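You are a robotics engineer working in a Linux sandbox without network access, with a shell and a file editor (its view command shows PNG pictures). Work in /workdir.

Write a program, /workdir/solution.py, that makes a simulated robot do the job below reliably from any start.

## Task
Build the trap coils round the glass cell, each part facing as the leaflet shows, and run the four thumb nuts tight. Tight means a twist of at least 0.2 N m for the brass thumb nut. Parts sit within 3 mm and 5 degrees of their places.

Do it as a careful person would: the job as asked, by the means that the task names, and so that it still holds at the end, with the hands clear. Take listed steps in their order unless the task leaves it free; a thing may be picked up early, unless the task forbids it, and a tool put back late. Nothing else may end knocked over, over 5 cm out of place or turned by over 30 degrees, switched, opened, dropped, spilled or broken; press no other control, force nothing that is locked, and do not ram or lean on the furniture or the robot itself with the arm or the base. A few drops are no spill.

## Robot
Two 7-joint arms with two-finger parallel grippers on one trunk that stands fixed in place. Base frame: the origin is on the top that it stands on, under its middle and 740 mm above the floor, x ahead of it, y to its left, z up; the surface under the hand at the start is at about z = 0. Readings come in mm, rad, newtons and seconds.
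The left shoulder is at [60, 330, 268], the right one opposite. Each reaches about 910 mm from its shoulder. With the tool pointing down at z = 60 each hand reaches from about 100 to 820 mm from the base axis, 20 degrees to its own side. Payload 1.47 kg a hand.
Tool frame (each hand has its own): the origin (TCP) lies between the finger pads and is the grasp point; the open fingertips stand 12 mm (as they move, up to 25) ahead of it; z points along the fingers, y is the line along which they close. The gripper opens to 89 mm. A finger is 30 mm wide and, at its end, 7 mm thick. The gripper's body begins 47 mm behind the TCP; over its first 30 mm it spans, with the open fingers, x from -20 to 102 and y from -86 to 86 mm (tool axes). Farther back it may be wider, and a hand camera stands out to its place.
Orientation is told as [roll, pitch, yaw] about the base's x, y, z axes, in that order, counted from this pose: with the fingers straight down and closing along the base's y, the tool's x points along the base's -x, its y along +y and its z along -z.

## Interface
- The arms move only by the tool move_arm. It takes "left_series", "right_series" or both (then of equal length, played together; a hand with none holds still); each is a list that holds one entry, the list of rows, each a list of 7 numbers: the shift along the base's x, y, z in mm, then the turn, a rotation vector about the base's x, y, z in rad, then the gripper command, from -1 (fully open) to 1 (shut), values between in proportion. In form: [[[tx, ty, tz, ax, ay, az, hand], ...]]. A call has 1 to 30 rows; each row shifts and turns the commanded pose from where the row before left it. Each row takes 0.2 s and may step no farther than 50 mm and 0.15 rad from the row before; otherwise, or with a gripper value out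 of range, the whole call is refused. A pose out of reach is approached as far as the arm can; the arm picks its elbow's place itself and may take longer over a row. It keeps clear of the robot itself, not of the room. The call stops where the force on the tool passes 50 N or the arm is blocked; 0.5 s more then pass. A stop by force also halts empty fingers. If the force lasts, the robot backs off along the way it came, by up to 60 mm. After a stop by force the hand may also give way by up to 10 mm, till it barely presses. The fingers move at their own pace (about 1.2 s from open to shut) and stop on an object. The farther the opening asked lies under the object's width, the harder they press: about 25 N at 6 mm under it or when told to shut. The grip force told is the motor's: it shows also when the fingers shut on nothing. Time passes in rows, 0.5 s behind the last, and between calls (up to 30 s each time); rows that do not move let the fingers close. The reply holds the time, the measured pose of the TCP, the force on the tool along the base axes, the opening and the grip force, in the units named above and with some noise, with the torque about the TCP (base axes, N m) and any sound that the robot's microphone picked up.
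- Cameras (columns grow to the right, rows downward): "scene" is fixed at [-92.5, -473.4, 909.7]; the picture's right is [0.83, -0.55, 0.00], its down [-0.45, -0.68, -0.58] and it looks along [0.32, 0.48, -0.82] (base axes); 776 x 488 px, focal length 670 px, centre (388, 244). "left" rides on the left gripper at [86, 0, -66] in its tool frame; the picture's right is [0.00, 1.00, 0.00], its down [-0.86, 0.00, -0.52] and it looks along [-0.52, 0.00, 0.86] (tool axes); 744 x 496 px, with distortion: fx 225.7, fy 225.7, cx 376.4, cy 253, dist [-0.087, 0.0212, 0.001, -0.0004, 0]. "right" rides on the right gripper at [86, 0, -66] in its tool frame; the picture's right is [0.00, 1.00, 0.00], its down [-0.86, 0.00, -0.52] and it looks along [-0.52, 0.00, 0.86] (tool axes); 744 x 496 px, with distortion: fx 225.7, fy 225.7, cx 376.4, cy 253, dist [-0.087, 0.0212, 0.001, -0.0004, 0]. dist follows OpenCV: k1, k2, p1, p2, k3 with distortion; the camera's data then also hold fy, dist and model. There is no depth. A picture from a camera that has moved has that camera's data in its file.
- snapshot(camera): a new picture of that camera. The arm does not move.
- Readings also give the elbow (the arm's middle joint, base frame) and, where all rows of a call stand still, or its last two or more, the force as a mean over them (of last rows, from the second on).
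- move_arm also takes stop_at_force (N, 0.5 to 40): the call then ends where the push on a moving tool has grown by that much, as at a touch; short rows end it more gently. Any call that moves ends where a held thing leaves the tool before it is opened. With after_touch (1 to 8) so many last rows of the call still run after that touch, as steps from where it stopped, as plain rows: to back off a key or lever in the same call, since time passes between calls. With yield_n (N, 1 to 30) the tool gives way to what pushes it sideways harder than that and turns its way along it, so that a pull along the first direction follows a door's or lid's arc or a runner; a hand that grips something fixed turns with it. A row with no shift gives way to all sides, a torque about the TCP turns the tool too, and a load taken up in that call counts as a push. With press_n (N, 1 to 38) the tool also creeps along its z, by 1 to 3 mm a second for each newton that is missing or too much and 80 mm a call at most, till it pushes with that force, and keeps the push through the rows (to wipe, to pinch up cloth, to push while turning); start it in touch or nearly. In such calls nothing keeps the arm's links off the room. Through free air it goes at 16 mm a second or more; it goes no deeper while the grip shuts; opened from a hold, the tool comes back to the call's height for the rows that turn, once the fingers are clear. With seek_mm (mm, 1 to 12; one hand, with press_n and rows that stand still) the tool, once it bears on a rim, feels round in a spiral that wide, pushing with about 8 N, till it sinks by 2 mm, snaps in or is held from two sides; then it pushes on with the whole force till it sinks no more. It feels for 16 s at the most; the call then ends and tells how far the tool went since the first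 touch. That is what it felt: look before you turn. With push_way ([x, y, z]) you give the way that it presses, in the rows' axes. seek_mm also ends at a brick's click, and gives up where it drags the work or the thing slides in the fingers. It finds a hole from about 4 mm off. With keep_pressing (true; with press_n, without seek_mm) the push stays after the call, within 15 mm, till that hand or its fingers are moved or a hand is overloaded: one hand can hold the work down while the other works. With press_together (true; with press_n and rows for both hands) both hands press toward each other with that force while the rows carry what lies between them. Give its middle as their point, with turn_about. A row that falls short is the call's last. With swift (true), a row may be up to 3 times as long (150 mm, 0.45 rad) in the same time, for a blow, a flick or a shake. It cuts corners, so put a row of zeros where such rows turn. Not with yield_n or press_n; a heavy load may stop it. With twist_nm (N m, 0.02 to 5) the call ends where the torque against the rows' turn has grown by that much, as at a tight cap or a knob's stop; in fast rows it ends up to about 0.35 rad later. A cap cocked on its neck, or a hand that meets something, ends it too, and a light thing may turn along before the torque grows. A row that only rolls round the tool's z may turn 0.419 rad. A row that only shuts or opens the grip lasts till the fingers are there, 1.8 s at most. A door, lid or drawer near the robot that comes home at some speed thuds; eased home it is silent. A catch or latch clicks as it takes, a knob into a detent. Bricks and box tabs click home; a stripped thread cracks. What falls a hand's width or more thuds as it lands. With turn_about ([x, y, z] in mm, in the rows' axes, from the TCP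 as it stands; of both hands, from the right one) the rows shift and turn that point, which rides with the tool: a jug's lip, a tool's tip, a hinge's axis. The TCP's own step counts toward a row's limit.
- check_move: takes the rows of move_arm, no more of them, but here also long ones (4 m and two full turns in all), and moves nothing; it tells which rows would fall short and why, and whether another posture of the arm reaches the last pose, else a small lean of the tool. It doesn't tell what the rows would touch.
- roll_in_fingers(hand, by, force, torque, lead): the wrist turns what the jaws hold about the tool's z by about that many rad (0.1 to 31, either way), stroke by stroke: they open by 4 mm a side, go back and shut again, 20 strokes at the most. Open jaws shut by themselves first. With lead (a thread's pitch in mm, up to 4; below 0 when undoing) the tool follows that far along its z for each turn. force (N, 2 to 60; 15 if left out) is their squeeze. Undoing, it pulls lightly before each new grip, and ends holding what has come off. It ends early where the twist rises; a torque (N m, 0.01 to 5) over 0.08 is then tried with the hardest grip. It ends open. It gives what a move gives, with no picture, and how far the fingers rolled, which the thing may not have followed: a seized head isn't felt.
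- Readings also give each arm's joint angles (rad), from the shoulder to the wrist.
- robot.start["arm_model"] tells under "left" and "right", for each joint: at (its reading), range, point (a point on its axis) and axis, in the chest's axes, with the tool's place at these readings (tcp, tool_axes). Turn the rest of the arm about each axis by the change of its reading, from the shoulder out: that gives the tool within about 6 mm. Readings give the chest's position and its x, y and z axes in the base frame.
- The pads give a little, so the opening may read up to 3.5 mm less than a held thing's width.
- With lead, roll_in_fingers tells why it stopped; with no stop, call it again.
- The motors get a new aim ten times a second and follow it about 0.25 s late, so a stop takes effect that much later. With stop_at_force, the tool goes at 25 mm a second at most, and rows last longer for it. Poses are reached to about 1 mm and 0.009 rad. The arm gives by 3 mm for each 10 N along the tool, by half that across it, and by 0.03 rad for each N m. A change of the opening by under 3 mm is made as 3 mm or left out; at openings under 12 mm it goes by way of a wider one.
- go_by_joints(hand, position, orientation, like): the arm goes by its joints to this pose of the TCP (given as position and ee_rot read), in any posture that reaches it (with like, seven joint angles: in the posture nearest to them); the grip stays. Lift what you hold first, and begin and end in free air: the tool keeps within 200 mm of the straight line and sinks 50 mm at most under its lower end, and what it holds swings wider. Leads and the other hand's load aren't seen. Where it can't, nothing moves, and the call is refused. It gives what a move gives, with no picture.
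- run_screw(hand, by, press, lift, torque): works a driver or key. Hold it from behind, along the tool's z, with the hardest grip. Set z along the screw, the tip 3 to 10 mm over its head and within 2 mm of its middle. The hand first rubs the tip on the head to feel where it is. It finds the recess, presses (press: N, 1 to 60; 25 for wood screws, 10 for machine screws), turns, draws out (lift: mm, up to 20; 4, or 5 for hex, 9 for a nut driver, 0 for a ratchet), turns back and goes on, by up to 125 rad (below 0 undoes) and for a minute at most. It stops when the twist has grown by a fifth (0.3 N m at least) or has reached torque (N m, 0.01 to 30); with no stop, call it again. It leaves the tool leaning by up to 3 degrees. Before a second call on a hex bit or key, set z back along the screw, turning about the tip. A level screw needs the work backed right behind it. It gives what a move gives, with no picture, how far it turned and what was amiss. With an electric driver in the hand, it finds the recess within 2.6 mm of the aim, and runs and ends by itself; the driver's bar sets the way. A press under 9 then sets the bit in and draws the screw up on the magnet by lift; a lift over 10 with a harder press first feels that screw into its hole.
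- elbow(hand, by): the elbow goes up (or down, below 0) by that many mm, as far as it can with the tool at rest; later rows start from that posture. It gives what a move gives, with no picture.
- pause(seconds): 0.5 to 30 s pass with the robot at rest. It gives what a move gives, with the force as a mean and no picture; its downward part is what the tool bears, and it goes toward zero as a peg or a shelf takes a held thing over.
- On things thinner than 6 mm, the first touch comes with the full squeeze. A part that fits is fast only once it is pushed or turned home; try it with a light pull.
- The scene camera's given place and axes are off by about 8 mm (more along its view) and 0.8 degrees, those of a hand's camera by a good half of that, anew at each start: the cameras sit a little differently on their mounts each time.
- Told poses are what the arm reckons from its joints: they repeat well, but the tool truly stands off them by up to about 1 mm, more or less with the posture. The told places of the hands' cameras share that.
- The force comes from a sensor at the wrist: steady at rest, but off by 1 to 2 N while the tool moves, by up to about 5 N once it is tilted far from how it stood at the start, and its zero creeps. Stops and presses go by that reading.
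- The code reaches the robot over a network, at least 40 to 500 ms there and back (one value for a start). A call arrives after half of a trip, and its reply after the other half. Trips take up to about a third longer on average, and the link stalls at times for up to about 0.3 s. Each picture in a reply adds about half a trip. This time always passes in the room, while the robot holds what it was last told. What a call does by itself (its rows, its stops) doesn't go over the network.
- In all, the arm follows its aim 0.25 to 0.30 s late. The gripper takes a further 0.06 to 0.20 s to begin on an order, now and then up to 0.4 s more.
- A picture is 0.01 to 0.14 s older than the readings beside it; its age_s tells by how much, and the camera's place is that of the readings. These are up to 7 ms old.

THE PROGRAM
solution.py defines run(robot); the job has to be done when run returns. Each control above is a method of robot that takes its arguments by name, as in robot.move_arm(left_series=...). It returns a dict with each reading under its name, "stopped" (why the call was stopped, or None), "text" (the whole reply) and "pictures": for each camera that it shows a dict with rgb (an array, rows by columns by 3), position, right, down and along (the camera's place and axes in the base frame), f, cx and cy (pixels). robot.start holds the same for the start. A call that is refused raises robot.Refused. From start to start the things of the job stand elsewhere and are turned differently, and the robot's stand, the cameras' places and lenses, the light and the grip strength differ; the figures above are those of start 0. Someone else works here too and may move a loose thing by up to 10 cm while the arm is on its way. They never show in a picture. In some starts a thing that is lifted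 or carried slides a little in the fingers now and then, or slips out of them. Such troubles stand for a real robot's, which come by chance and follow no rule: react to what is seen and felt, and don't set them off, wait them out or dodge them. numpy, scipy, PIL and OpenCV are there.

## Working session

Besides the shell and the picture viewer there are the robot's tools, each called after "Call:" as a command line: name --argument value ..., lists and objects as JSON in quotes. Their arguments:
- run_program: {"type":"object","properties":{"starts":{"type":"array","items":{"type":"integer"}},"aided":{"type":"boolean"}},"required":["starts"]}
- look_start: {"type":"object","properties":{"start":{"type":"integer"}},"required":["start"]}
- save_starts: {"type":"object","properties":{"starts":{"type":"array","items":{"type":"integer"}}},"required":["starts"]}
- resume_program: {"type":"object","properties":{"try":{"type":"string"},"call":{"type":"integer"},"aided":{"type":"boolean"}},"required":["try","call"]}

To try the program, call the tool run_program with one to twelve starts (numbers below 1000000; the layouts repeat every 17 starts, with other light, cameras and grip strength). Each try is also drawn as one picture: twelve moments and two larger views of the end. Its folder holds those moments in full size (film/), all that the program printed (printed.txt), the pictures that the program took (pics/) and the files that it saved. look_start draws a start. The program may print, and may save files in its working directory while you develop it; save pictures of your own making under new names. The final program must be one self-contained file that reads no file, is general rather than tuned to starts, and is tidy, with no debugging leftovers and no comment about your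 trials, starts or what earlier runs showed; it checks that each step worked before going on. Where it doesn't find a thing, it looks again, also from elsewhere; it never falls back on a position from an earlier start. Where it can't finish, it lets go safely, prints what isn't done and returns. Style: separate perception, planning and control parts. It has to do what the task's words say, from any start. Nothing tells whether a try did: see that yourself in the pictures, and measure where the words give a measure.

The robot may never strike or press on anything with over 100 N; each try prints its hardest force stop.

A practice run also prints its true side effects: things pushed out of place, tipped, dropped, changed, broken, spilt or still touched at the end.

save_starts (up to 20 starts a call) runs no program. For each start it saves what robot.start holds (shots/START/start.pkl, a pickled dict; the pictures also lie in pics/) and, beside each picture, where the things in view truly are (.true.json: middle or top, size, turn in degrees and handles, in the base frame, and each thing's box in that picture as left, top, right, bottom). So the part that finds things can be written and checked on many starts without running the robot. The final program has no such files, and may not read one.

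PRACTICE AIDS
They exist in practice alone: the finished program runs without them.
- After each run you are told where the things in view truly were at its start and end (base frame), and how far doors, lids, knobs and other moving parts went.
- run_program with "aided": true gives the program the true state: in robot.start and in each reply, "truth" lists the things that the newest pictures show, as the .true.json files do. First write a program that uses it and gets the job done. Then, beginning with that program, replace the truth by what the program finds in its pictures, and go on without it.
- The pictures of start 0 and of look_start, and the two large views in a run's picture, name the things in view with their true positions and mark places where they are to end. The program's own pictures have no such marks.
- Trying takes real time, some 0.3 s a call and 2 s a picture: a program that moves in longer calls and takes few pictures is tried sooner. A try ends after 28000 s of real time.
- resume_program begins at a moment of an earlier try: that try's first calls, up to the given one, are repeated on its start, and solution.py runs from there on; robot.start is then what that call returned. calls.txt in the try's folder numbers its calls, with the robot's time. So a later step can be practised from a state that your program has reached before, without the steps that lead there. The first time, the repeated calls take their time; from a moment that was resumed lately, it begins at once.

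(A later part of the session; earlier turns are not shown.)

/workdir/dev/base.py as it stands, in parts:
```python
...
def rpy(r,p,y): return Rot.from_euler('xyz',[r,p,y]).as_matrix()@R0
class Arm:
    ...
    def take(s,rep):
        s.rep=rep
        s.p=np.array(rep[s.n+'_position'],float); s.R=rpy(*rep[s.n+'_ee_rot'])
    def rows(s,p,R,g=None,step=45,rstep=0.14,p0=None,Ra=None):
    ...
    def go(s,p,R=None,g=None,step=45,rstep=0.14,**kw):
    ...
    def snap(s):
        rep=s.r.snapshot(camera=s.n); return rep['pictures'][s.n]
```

View /tmp/m.png

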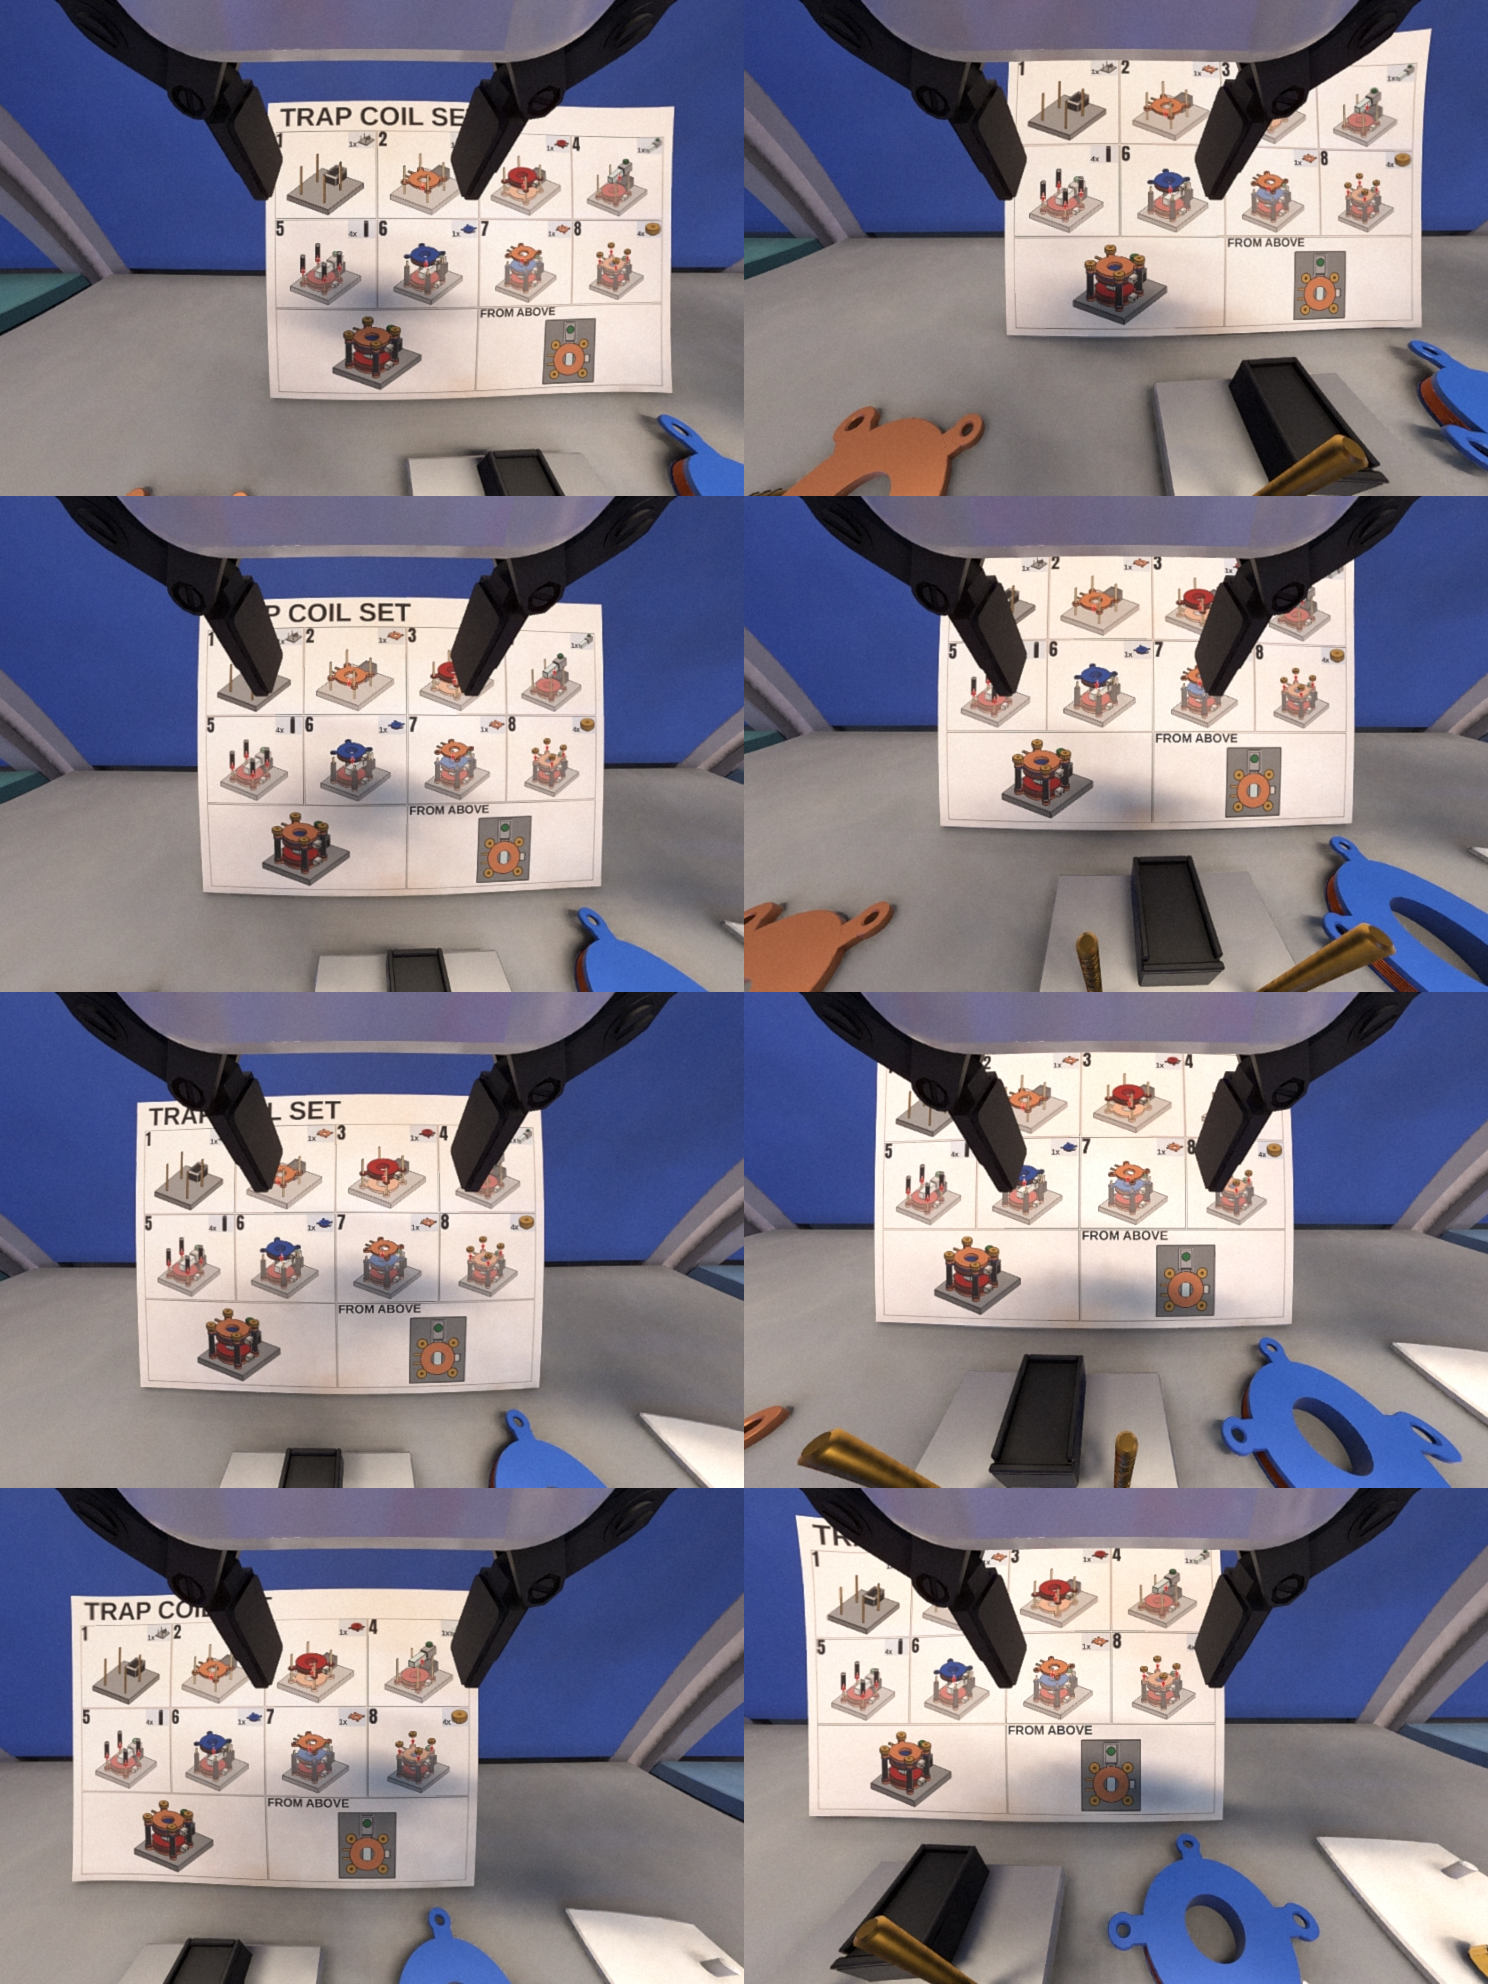

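View /workdir/runs/003_start4/film.png

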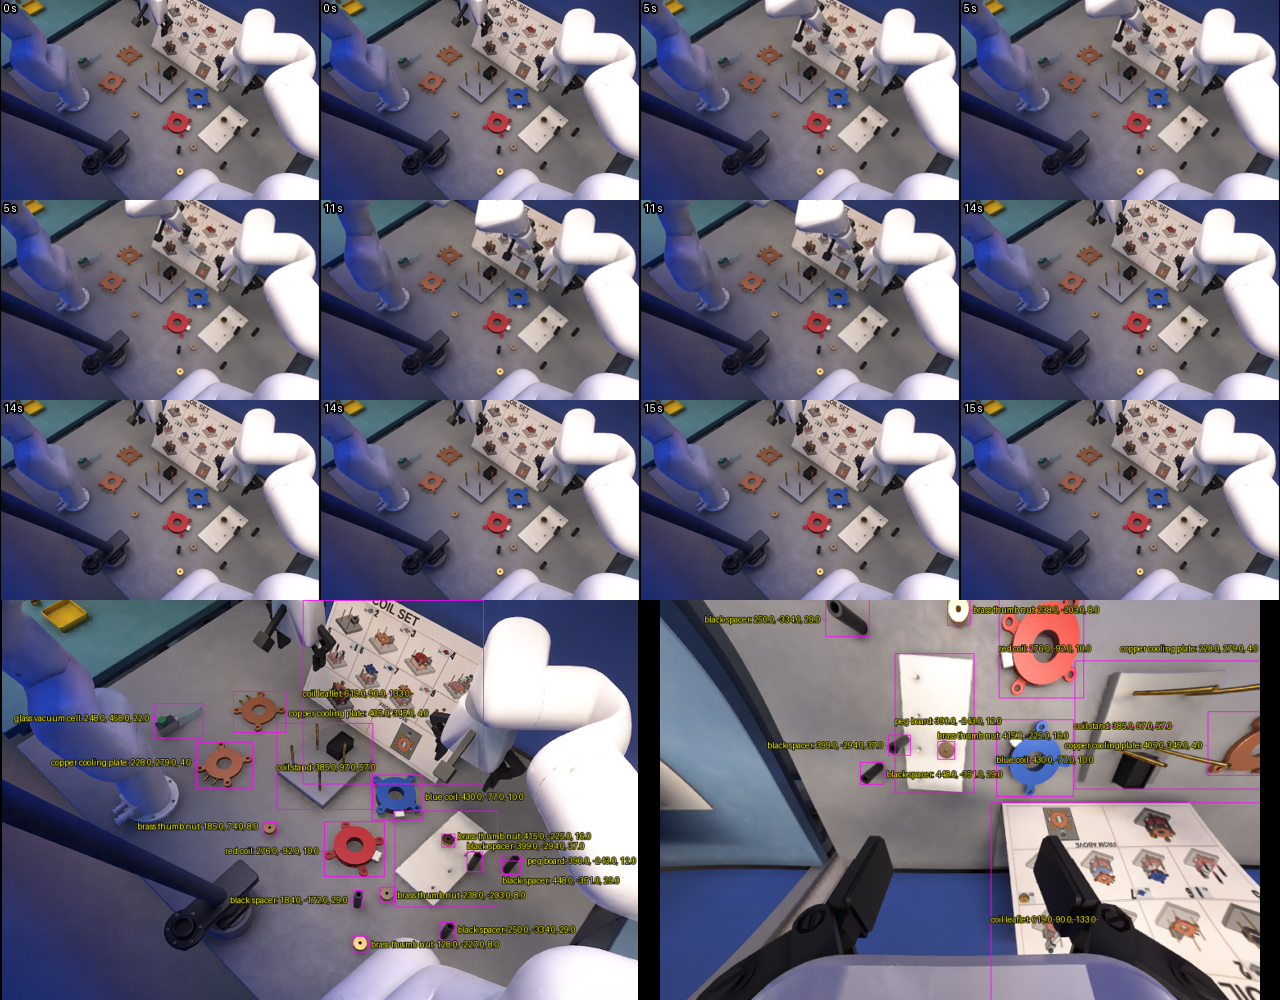

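```bash
cd /workdir; cat > dev/e1.py <<'EOF'
def run(robot):
    L=Arm(robot,'left'); Rr=Arm(robot,'right')
    Rr.go([385,-330,344])
    a=math.radians(27); u=np.array([math.sin(a),0,math.cos(a)]); n=np.array([-math.cos(a),0,math.sin(a)])
    L.go([480,340,280],rpy(0,-0.87,0))
    for s,ys in ((294,(150,50,-50,-150)),(204,(-150,-50,50,150)),(130,(100,-100))):
        for y in ys:
            p=np.array([522.5,190+y,0])+s*u+32*n
            rep=L.go(p,rpy(0,-0.87,0)); print(p,L.p, rep['left_ee_rot'], rep['left_ft_force'])
            L.snap()
    L.go([430,200,260],rpy(0,0,0))
EOF
cat dev/base.py dev/e1.py > solution.py
```

```text
(no output)
```

Call:
run_program --starts '[15]'

```text
start 15: the program ran to its end; ended at 25 s after 23 calls; force stops 0; side effects: none; picture: runs/004_start15/film.png
truly, at the start (base frame, mm): coil stand middle [217.0, 194.0, 57.0], turned 1.0 degrees; copper cooling plate middle [272.0, 404.0, 4.0], turned -38.0 degrees; red coil middle [286.0, 8.0, 10.0], turned -82.0 degrees; glass vacuum cell middle [232.0, 567.0, 22.0], turned 117.0 degrees; blue coil middle [428.0, -7.0, 10.0], turned -107.0 degrees; copper cooling plate middle [417.0, 343.0, 4.0], turned -85.0 degrees; black spacer middle [366.0, -171.0, 37.0], turned 178.0 degrees; black spacer middle [471.0, -97.0, 29.0], turned 2.0 degrees; black spacer middle [389.0, -278.0, 29.0], turned 14.0 degrees; brass thumb nut middle [625.0, -130.0, 8.0], turned -5.0 degrees; brass thumb nut middle [170.0, -130.0, 8.0], turned -65.0 degrees; brass thumb nut middle [511.0, -186.0, 8.0], turned -35.0 degrees; coil leaflet middle [619.0, 190.0, 133.0], turned -90.0 degrees; peg board middle [340.0, -145.0, 12.0], turned -90.0 degrees
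truly, at the end (base frame, mm): coil stand middle [217.0, 194.0, 57.0], turned 1.0 degrees; copper cooling plate middle [272.0, 404.0, 4.0], turned -38.0 degrees; red coil middle [286.0, 8.0, 10.0], turned -82.0 degrees; glass vacuum cell middle [232.0, 567.0, 22.0], turned 117.0 degrees; blue coil middle [428.0, -7.0, 10.0], turned -107.0 degrees; copper cooling plate middle [417.0, 343.0, 4.0], turned -85.0 degrees; black spacer middle [366.0, -171.0, 37.0], turned 178.0 degrees; black spacer middle [142.0, -246.0, 29.0], turned 90.0 degrees; black spacer middle [471.0, -97.0, 29.0], turned 2.0 degrees; black spacer middle [389.0, -278.0, 29.0], turned 14.0 degrees; brass thumb nut middle [625.0, -130.0, 8.0], turned -5.0 degrees; brass thumb nut middle [170.0, -130.0, 8.0], turned -65.0 degrees; brass thumb nut middle [511.0, -186.0, 8.0], turned -35.0 degrees; coil leaflet middle [619.0, 190.0, 133.0], turned -90.0 degrees; peg board middle [340.0, -145.0, 12.0], turned -90.0 degrees
[627.46099815 340.         276.4836141 ] [627.9 340.  276.6] [-0.002, -0.869, 0.001] [0.3, 0.6, -0.1]
[627.46099815 240.         276.4836141 ] [627.7 241.2 276.9] [0.007, -0.869, -0.002] [0.1, 0.6, 0.0]
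[627.46099815 140.         276.4836141 ] [627.5 138.9 277.2] [-0.004, -0.871, 0.006] [0.5, 0.4, -0.2]
[627.46099815  40.         276.4836141 ] [626.9  39.3 277.2] [-0.002, -0.871, 0.004] [0.5, 0.3, 0.2]
[586.60185317  40.         196.29302693] [586.6  40.7 195.4] [0.005, -0.869, -0.009] [0.3, 0.6, 0.0]
[586.60185317 140.         196.29302693] [586.5 139.1 196.5] [-0.01, -0.873, 0.007] [0.0, 0.5, 0.1]
[586.60185317 240.         196.29302693] [586.7 240.2 195.9] [0.005, -0.869, -0.007] [-0.1, 0.2, 0.4]
[586.60185317 340.         196.29302693] [586.2 340.2 195.5] [0.005, -0.869, -0.005] [0.1, 0.7, 0.6]
[553.00655619 290.         130.35854414] [553.6 290.6 130.9] [0.009, -0.871, -0.005] [0.0, 0.2, 0.1]
[553.00655619  90.         130.35854414] [553.   89.2 130.7] [-0.004, -0.871, 0.005] [0.1, 0.5, -0.3]
```

```bash
cd /workdir; cat > dev/cam.py <<'EOF'
import numpy as np, cv2, json, glob
def load(f):
    d=json.load(open(f.replace('.png','.json')))
    for k in ('position','right','down','along','dist'):
        if k in d: d[k]=np.array(d[k],float)
    d['rgb']=cv2.imread(f)[:,:,::-1].copy(); return d
def project(c,P):
    Q=np.asarray(P,float)-c['position']
    z=Q@c['along']; x=(Q@c['right'])/z; y=(Q@c['down'])/z
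    if 'dist' in c:
        k1,k2,p1,p2,k3=c['dist']; r2=x*x+y*y; k=1+r2*(k1+r2*(k2+r2*k3))
        x,y=x*k+2*p1*x*y+p2*(r2+2*x*x), y*k+p1*(r2+2*y*y)+2*p2*x*y
    return np.stack([c['f']*x+c['cx'],c.get('fy',c['f'])*y+c['cy']],-1)
def ortho(c,o,ex,ey,w,h,res,interp=cv2.INTER_CUBIC):
    i,j=np.meshgrid((np.arange(w)-(w-1)/2)*res,(np.arange(h)-(h-1)/2)*res)
    P=np.array(o)+i[...,None]*np.array(ex)+j[...,None]*np.array(ey)
    uv=project(c,P).astype(np.float32)
    return cv2.remap(c['rgb'],uv[...,0],uv[...,1],interp)
def save(f,im): cv2.imwrite(f,np.ascontiguousarray(im[:,:,::-1]))
def tile(ims,n):
    h=max(i.shape[0] for i in ims); w=max(i.shape[1] for i in ims)
    W=np.zeros((h*((len(ims)+n-1)//n),w*n,3),np.uint8)
    for k,i in enumerate(ims): W[(k//n)*h:(k//n)*h+i.shape[0],(k%n)*w:(k%n)*w+i.shape[1]]=i
    return W
EOF
cd dev; python3 -c "
from cam import *
import math
fs=sorted(glob.glob('../runs/004_start15/pics/*left.png'))[1:]
a=math.radians(27); u=np.array([math.sin(a),0,math.cos(a)])
T=[(222,y) for y in (150,50,-50,-150)]+[(132,y) for y in (-150,-50,50,150)]+[(45,100),(45,-100)]
ims=[ortho(load(f),np.array([522.5,190+y,0])+s*u,[0,-1,0],-u,640,600,0.17,cv2.INTER_LANCZOS4) for f,(s,y) in zip(fs,T)]
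ims=ims[:4]+ims[4:8][::-1]+ims[8:]
save('/tmp/a.png',tile(ims[:4],2)); save('/tmp/b.png',tile(ims[4:],2))
"
```

```text
(no output)
```

View /tmp/a.png

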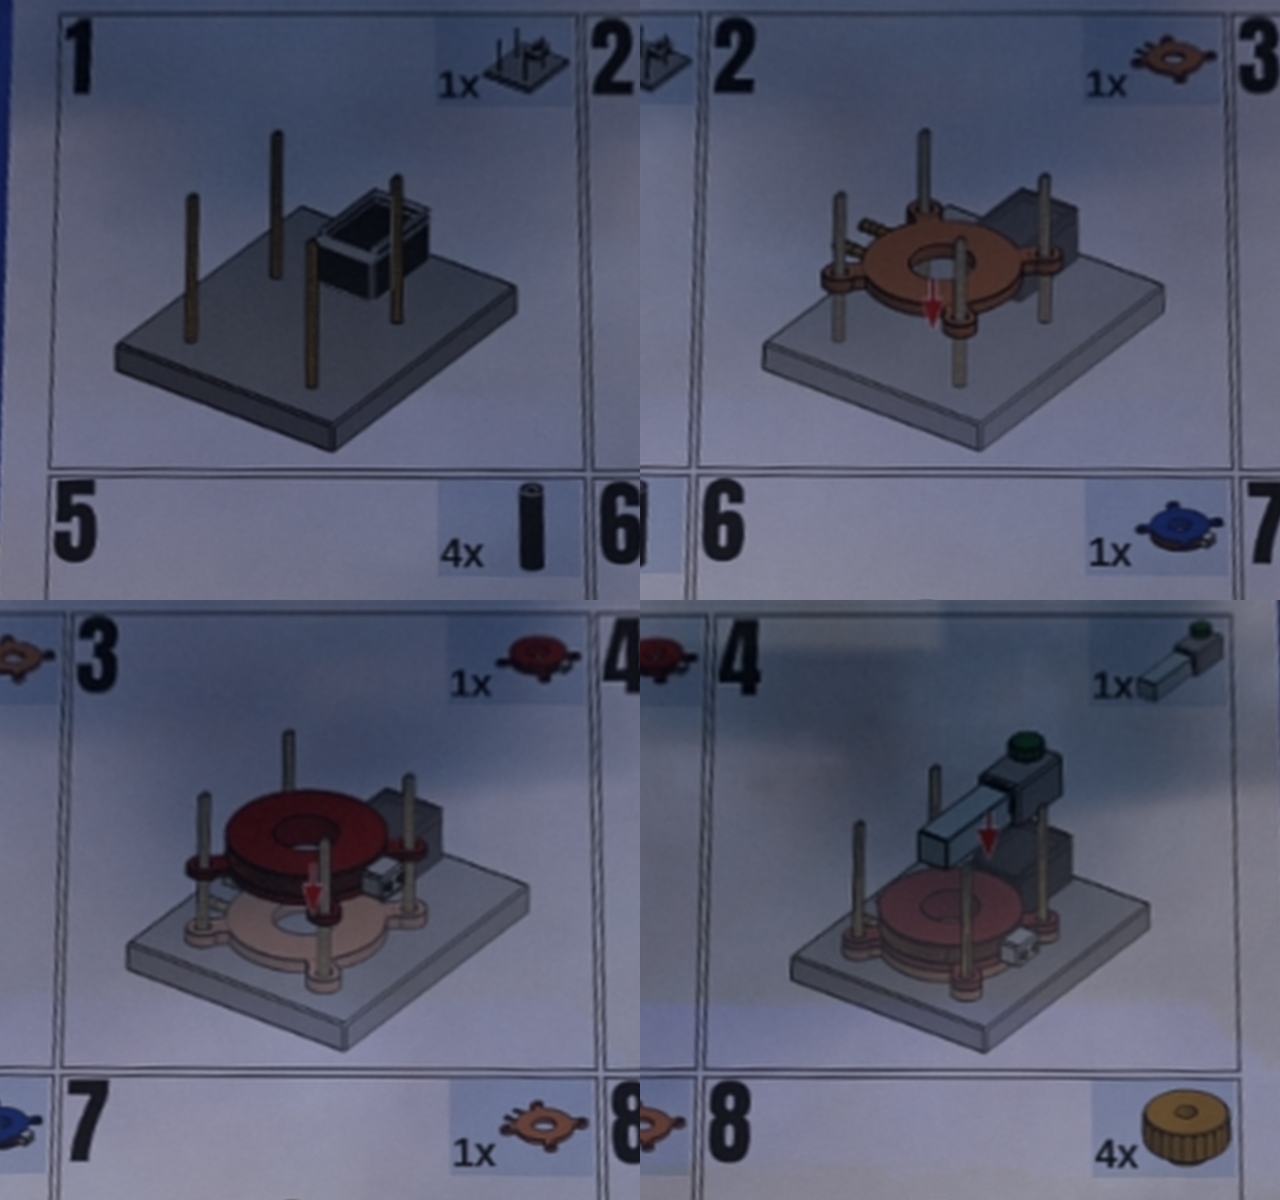

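View /tmp/b.png

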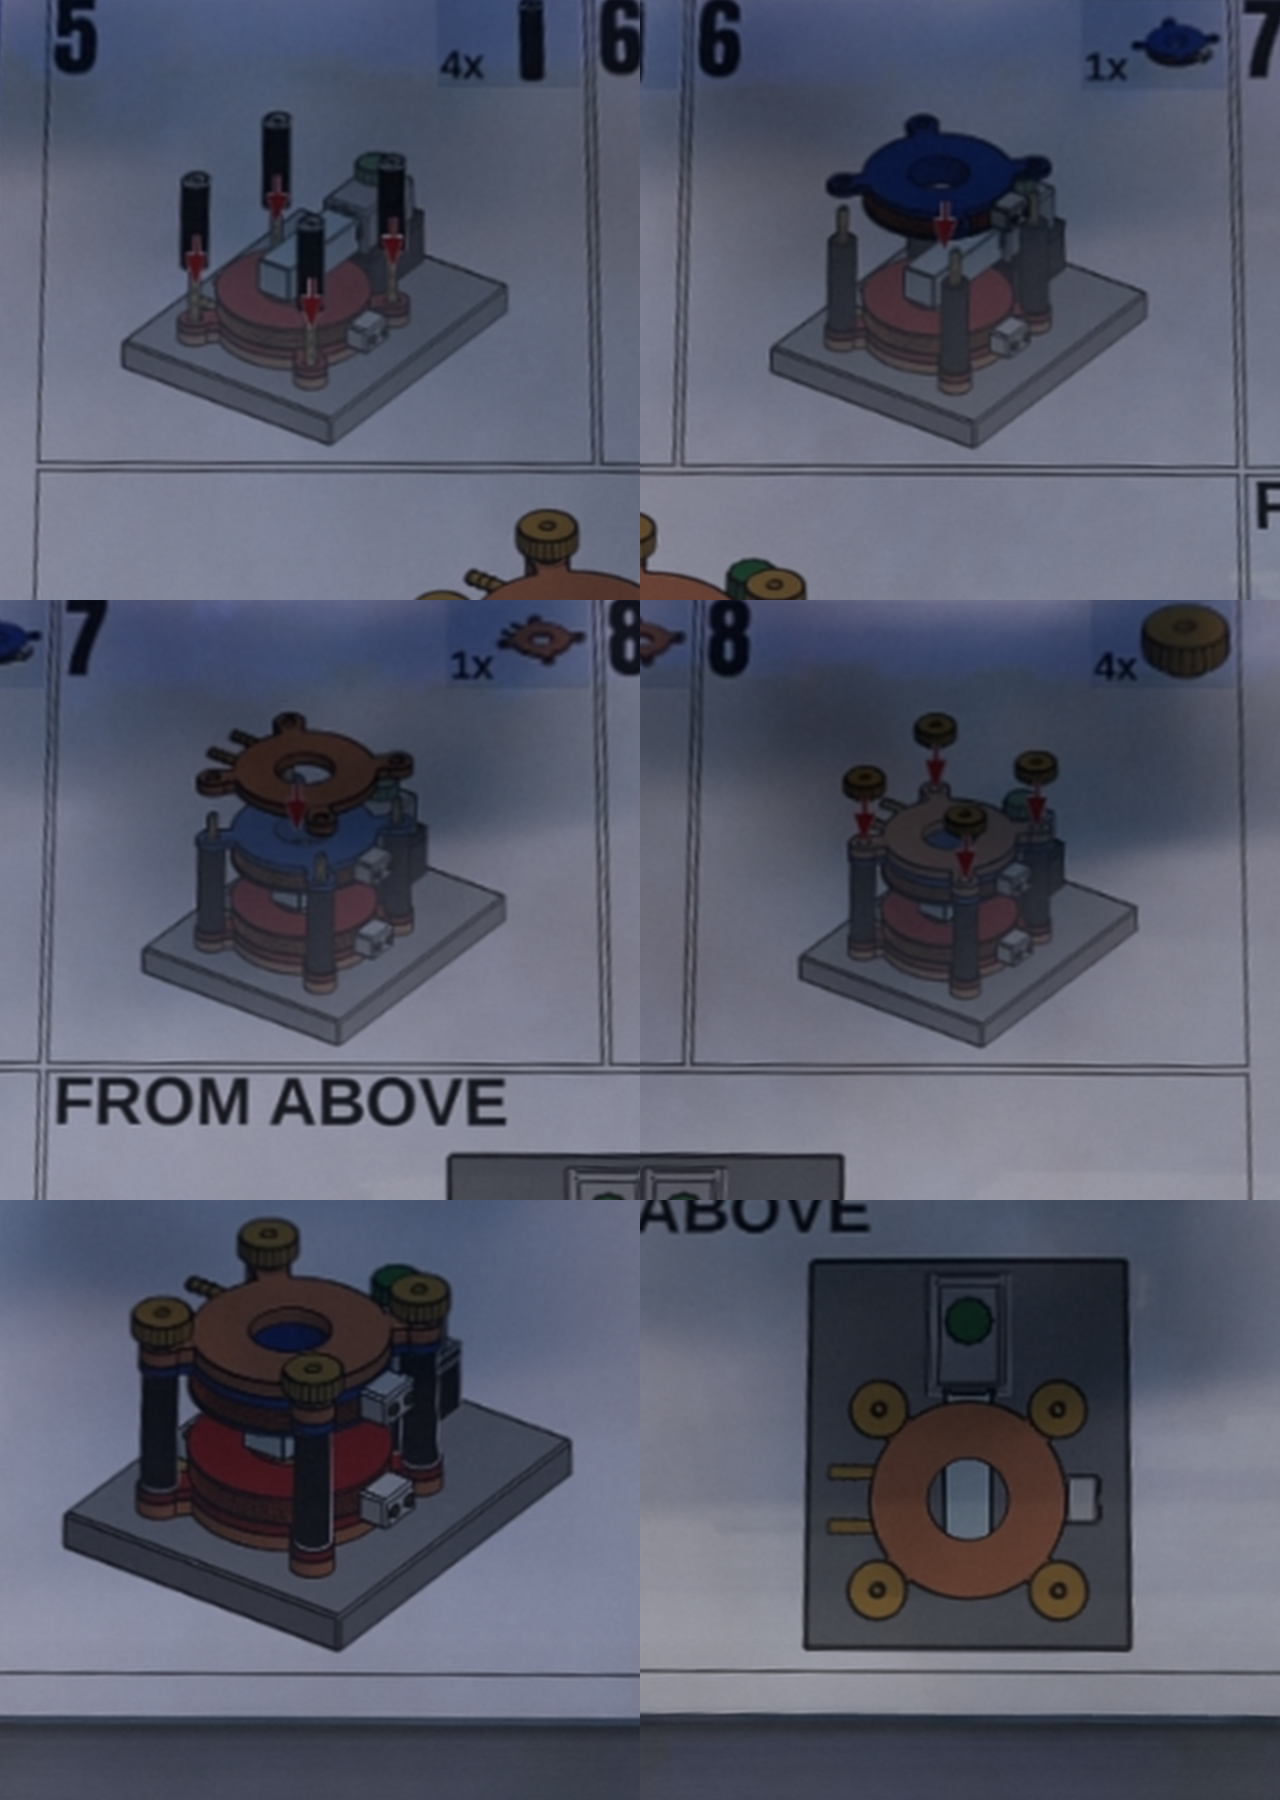

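```bash
cd /workdir
cat > dev/e1.py <<'EOF'
def run(robot):
    L=Arm(robot,'left'); Rr=Arm(robot,'right')
    log=[]
    def shot(A,tag,cam=None):
        rep=robot.move_arm(**{A.n+'_series':[[[0,0,0,0,0,0,A.g]]]}); A.take(rep)
        rep=robot.snapshot(camera=cam or A.n)
        log.append((tag,{k:v for k,v in rep.items() if k!='pictures'},A.rep,rep['pictures'][cam or A.n]))
    def view(A,target,yaw,h,back,tag,pitch=0.0):
        R=rpy(0,pitch,yaw)
        cam=np.array(target,float)+Rot.from_euler('z',yaw).apply([-back,0,h])
        A.go(cam-R@np.array([86,0,-66.]),R); shot(A,tag)
    Rr.go([420,-330,300])
    # stand
    for yaw in (0.0,0.8,1.57,2.4,3.14):
        view(L,[365,97,0],yaw,260,70,'stand')
    L.go([360,200,260],rpy(0,0,1.5))
    for yaw in (1.5,0.0):
        view(L,[405,345,0],yaw,140,50,'plate')
    L.go([360,400,200],rpy(0,0,0))
    for yaw in (0.0,1.2,2.4):
        view(L,[248,458,0],yaw,170,60,'cell')
    L.go([380,330,220],rpy(0,0,0.0))
    for g in (-1,-0.5,0,0.25,0.5,0.75,1):
        L.g=g; robot.move_arm(left_series=[[[0,0,0,0,0,0,g]]]); shot(L,'fingers')
    L.go([380,330,260],g=-1)
    for yaw in (0.0,-1.2):
        view(Rr,[276,-92,0],yaw,170,50,'red')
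    for yaw in (-1.2,0.0):
        view(Rr,[430,-77,0],yaw,170,50,'blue')
    for yaw in (0.0,-1.2):
        view(Rr,[405,-270,0],yaw,180,60,'board')
    pickle.dump(log,open('log.pkl','wb'))
EOF
cat dev/base.py dev/e1.py > solution.py
```

```text
(no output)
```

Call:
run_program --starts '[4]'

```text
start 4: the program ran to its end; ended at 80 s after 74 calls; force stops 0; side effects: none; picture: runs/005_start4/film.png
truly, at the start (base frame, mm): coil stand middle [385.0, 97.0, 57.0], turned -90.0 degrees; copper cooling plate middle [228.0, 279.0, 4.0], turned 11.0 degrees; red coil middle [276.0, -92.0, 10.0], turned -75.0 degrees; glass vacuum cell middle [248.0, 458.0, 22.0], turned 83.0 degrees; blue coil middle [430.0, -77.0, 10.0], turned -134.0 degrees; copper cooling plate middle [405.0, 345.0, 4.0], turned -92.0 degrees; black spacer middle [399.0, -294.0, 37.0], turned -158.0 degrees; black spacer middle [184.0, -172.0, 29.0], turned -98.0 degrees; black spacer middle [250.0, -334.0, 29.0], turned -23.0 degrees; black spacer middle [448.0, -351.0, 29.0], turned 1.0 degrees; brass thumb nut middle [185.0, 74.0, 8.0], turned -90.0 degrees; brass thumb nut middle [415.0, -225.0, 16.0], turned -13.0 degrees; brass thumb nut middle [128.0, -227.0, 8.0], turned -53.0 degrees; brass thumb nut middle [238.0, -203.0, 8.0], turned -78.0 degrees; peg board middle [390.0, -243.0, 12.0], turned -94.0 degrees; coil leaflet middle [619.0, 90.0, 133.0], turned -90.0 degrees
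truly, at the end (base frame, mm): coil stand middle [385.0, 97.0, 57.0], turned -90.0 degrees; copper cooling plate middle [228.0, 279.0, 4.0], turned 11.0 degrees; red coil middle [276.0, -92.0, 10.0], turned -75.0 degrees; glass vacuum cell middle [248.0, 458.0, 22.0], turned 83.0 degrees; blue coil middle [430.0, -77.0, 10.0], turned -134.0 degrees; copper cooling plate middle [405.0, 345.0, 4.0], turned -92.0 degrees; black spacer middle [399.0, -294.0, 37.0], turned -158.0 degrees; black spacer middle [184.0, -172.0, 29.0], turned -98.0 degrees; black spacer middle [250.0, -334.0, 29.0], turned -23.0 degrees; black spacer middle [448.0, -351.0, 29.0], turned 1.0 degrees; brass thumb nut middle [185.0, 74.0, 8.0], turned -90.0 degrees; brass thumb nut middle [415.0, -225.0, 16.0], turned -13.0 degrees; brass thumb nut middle [128.0, -227.0, 8.0], turned -53.0 degrees; brass thumb nut middle [238.0, -203.0, 8.0], turned -78.0 degrees; peg board middle [390.0, -243.0, 12.0], turned -94.0 degrees; coil leaflet middle [619.0, 90.0, 133.0], turned -90.0 degrees
```

```bash
cd /workdir/dev; python3 -c "
from cam import *
import pickle
log=pickle.load(open('../runs/005_start4/log.pkl','rb'))
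print([ (i,l[0]) for i,l in enumerate(log)])
print(log[0][1].keys())
for l in log:
    if l[0]=='fingers': print(l[2]['left_gripper_width'],l[2]['left_finger_force'],l[2]['left_position'])
save('/tmp/a.png',tile([log[i][3]['rgb'] for i in (0,2,5,8,18,21)],2))
"
```

```text
[(0, 'stand'), (1, 'stand'), (2, 'stand'), (3, 'stand'), (4, 'stand'), (5, 'plate'), (6, 'plate'), (7, 'cell'), (8, 'cell'), (9, 'cell'), (10, 'fingers'), (11, 'fingers'), (12, 'fingers'), (13, 'fingers'), (14, 'fingers'), (15, 'fingers'), (16, 'fingers'), (17, 'red'), (18, 'red'), (19, 'blue'), (20, 'blue'), (21, 'board'), (22, 'board')]
dict_keys(['stopped', 'text', 'taken'])
88.8 0.0 [379.6, 329.8, 221.0]
66.8 0.0 [379.6, 329.7, 220.9]
44.8 0.1 [379.6, 329.7, 220.9]
32.8 0.0 [379.6, 329.7, 220.9]
22.0 0.1 [379.6, 329.7, 220.8]
10.8 0.1 [379.6, 329.7, 220.8]
0.0 22.6 [379.6, 329.7, 220.7]
```

View /tmp/a.png

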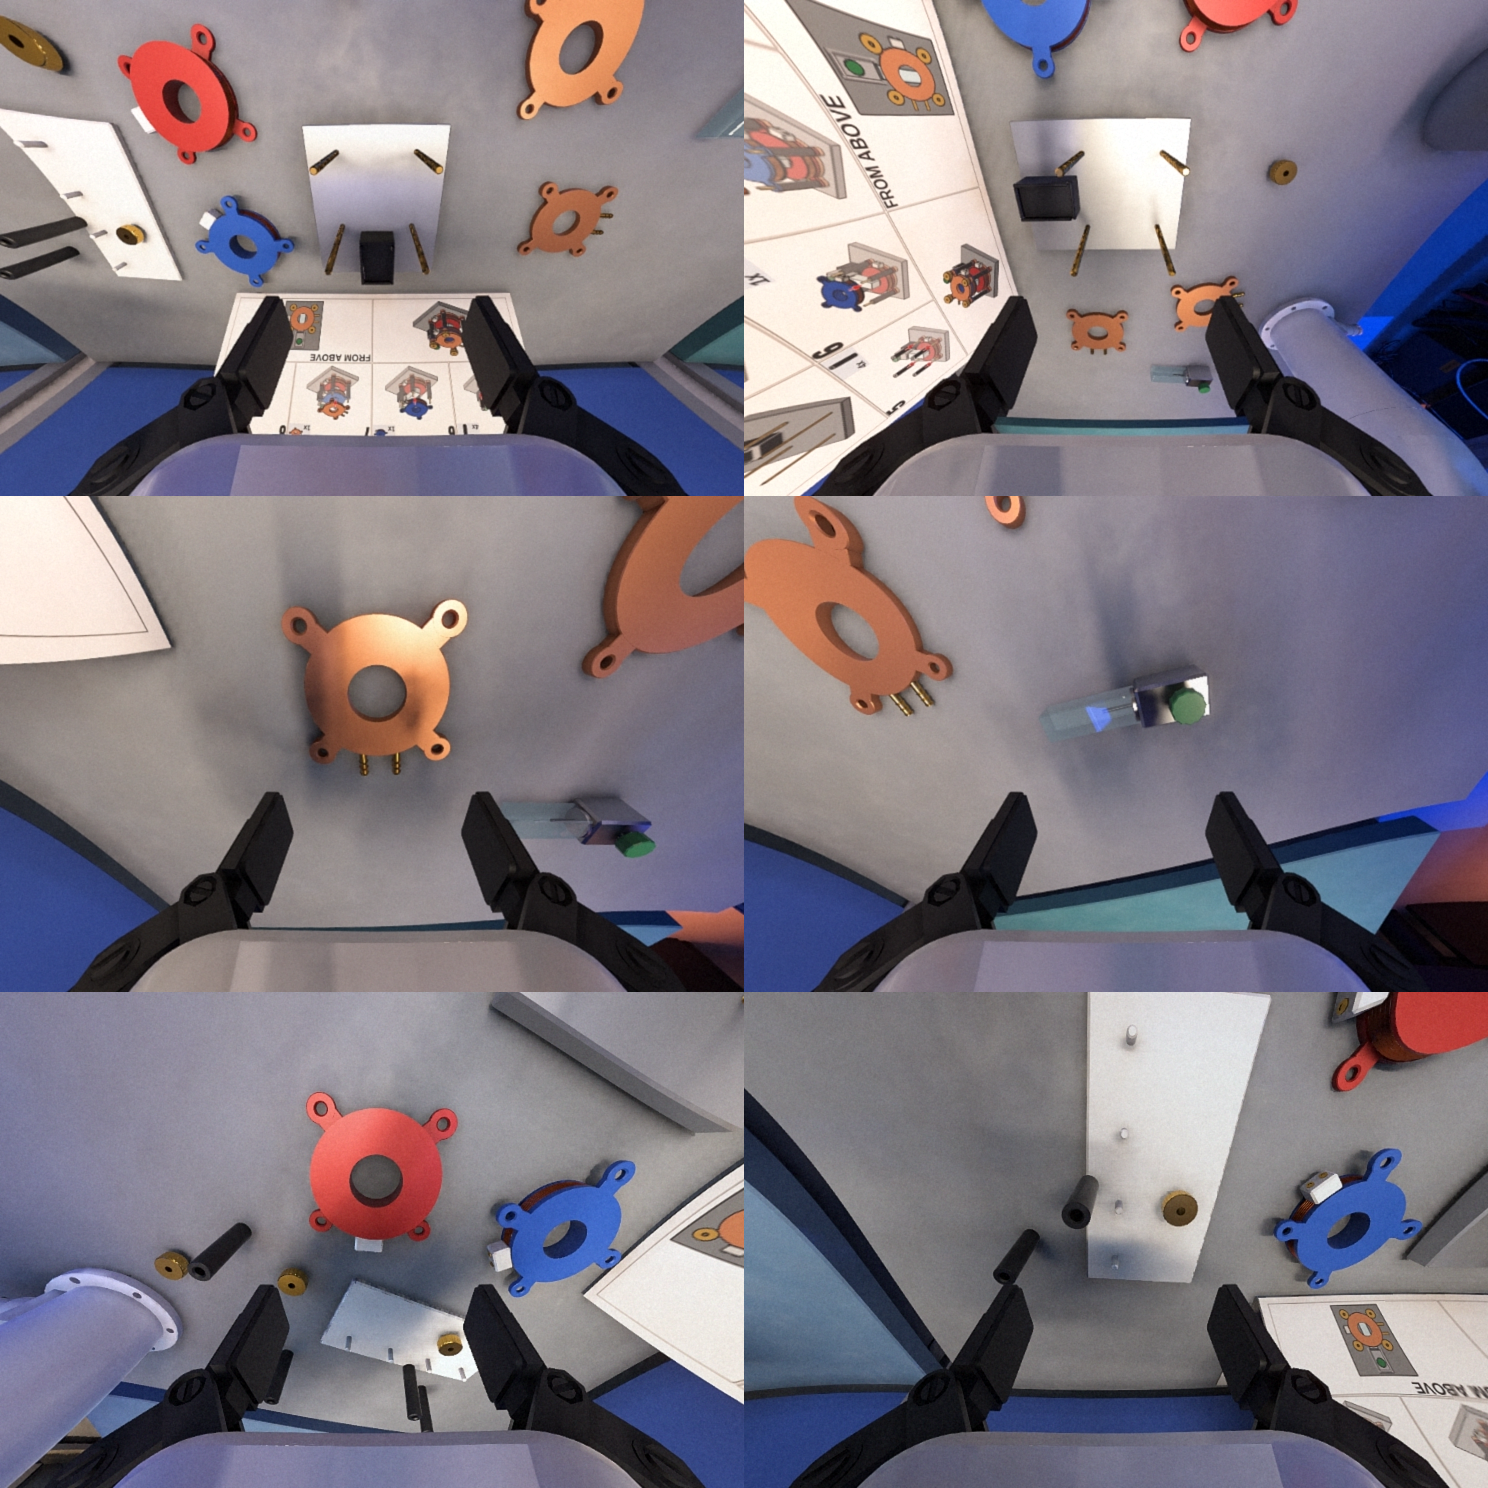

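```bash
cd /workdir/dev; python3 -c "
from cam import *
from base import *
np.set_printoptions(precision=2,suppress=True,linewidth=150)
N=np.array([[0,1,0],[-0.8548,0,-0.5189],[-0.5189,0,0.8548]]).T
def mount(rep,p,a):
    R=rpy(*rep[a+'_ee_rot']); t=R.T@(p['position']-rep[a+'_position']); C=R.T@np.stack([p['right'],p['down'],p['along']],1)
    return np.r_[t,np.degrees(Rot.from_matrix(C@N.T).as_rotvec())]
for s in range(17):
    d=pickle.load(open(f'../shots/{s}/start.pkl','rb'))
    print(s,*[mount(d,d['pictures'][a],a) for a in ('left','right')])
log=pickle.load(open('../runs/005_start4/log.pkl','rb'))
for i,l in enumerate(log[:10]): print(mount(l[2],l[3],'left' if i<17 else 'right'))
"
```

```text
0 [ 86.8    0.5  -66.7    0.05   0.    -0.06] [ 87.1   -0.73 -66.5    0.06   0.01   0.02]
1 [ 87.1    0.57 -66.66  -0.05   0.2    0.02] [ 87.    -0.9  -66.6   -0.07   0.18  -0.05]
2 [ 86.7    1.6  -66.7   -0.06   0.12   0.  ] [ 87.9   -0.5  -66.5   -0.04   0.07   0.02]
3 [ 86.4    0.57 -66.7    0.01   0.07  -0.04] [ 87.3   -0.17 -66.4    0.03   0.02  -0.1 ]
4 [ 85.8   -0.1  -66.8   -0.05   0.14  -0.06] [ 87.     1.03 -66.4    0.04   0.07  -0.05]
5 [ 86.4    0.8  -66.7   -0.1    0.17   0.09] [ 88.2   -0.1  -66.6   -0.07   0.15   0.07]
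6 [ 86.6   -0.83 -66.6    0.09   0.15  -0.06] [ 85.1   -0.1  -66.3    0.06   0.2   -0.05]
7 [ 86.4   -0.11 -65.3   -0.02   0.02  -0.03] [ 85.87  -1.19 -66.57   0.01   0.07   0.01]
8 [ 87.33  -0.6  -66.83  -0.09   0.01  -0.07] [ 85.6   -1.   -66.8   -0.03   0.05  -0.05]
9 [ 87.    -0.4  -66.5    0.05   0.12  -0.05] [ 85.9   -1.   -66.2    0.02   0.06  -0.09]
10 [ 87.2   -0.4  -66.8   -0.02   0.03  -0.08] [ 85.5   -0.73 -66.2   -0.01   0.03  -0.04]
11 [ 84.2    0.47 -61.5    0.16   0.1   -0.  ] [ 87.2   -1.5  -66.5    0.14   0.03  -0.12]
12 [ 85.6   -0.5  -66.7    0.03   0.16  -0.05] [ 86.4    1.33 -66.5    0.     0.17  -0.01]
13 [ 86.9    0.5  -66.9   -0.02   0.07   0.06] [ 87.57  -0.73 -66.67  -0.08   0.09   0.09]
14 [ 86.4   -0.7  -66.4   -0.01   0.08   0.07] [ 85.2    0.   -66.6   -0.01   0.07   0.1 ]
15 [ 85.53  -0.63 -66.84  -0.08   0.24   0.05] [ 85.8    1.4  -66.5   -0.03   0.16   0.05]
16 [ 86.5   -0.4  -66.5    0.07   0.13  -0.01] [ 85.3    0.   -66.9    0.05   0.16  -0.06]
[ 85.9    0.   -66.5   -0.05   0.14  -0.05]
[ 86.14  -0.53 -66.6    0.     0.11   0.01]
[ 85.87  -0.68 -66.57   0.03   0.14  -0.01]
[ 86.72  -0.66 -66.33   0.07   0.13  -0.04]
[ 86.9   -0.1  -66.3   -0.02   0.2    0.05]
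[ 86.23  -0.63 -66.58   0.06   0.1    0.03]
[ 85.8    0.4  -66.56  -0.08   0.13   0.  ]
[ 85.9    0.04 -66.73  -0.05   0.05   0.02]
[ 86.15  -0.44 -66.43   0.03   0.08   0.03]
[ 86.79  -0.6  -66.35   0.03   0.13   0.03]
```

```bash
cd /workdir/dev; python3 -c "
from cam import *
import pickle, math
log=pickle.load(open('../runs/005_start4/log.pkl','rb'))
def o(i,c,z,yaw,w=500,res=0.28):
    y=math.radians(yaw); ex=np.array([math.cos(y),math.sin(y),0]); ey=np.array([math.sin(y),-math.cos(y),0])
    return ortho(log[i][3],[*c,z],ex,ey,w,w,res,cv2.INTER_LANCZOS4)
def crop(i,x,y,w,k):
    return cv2.resize(log[i][3]['rgb'][y-w:y+w,x-w:x+w],None,fx=k,fy=k,interpolation=cv2.INTER_LANCZOS4)
save('/tmp/a.png',tile([o(5,(405,345),8,-92),o(18,(276,-92),19,-75),o(19,(430,-77),19,-134),o(8,(248,458),30,83),o(2,(385,97),45,-90,500,0.4),crop(21,383,215,83,3)],3))
"
```

```text
(no output)
```

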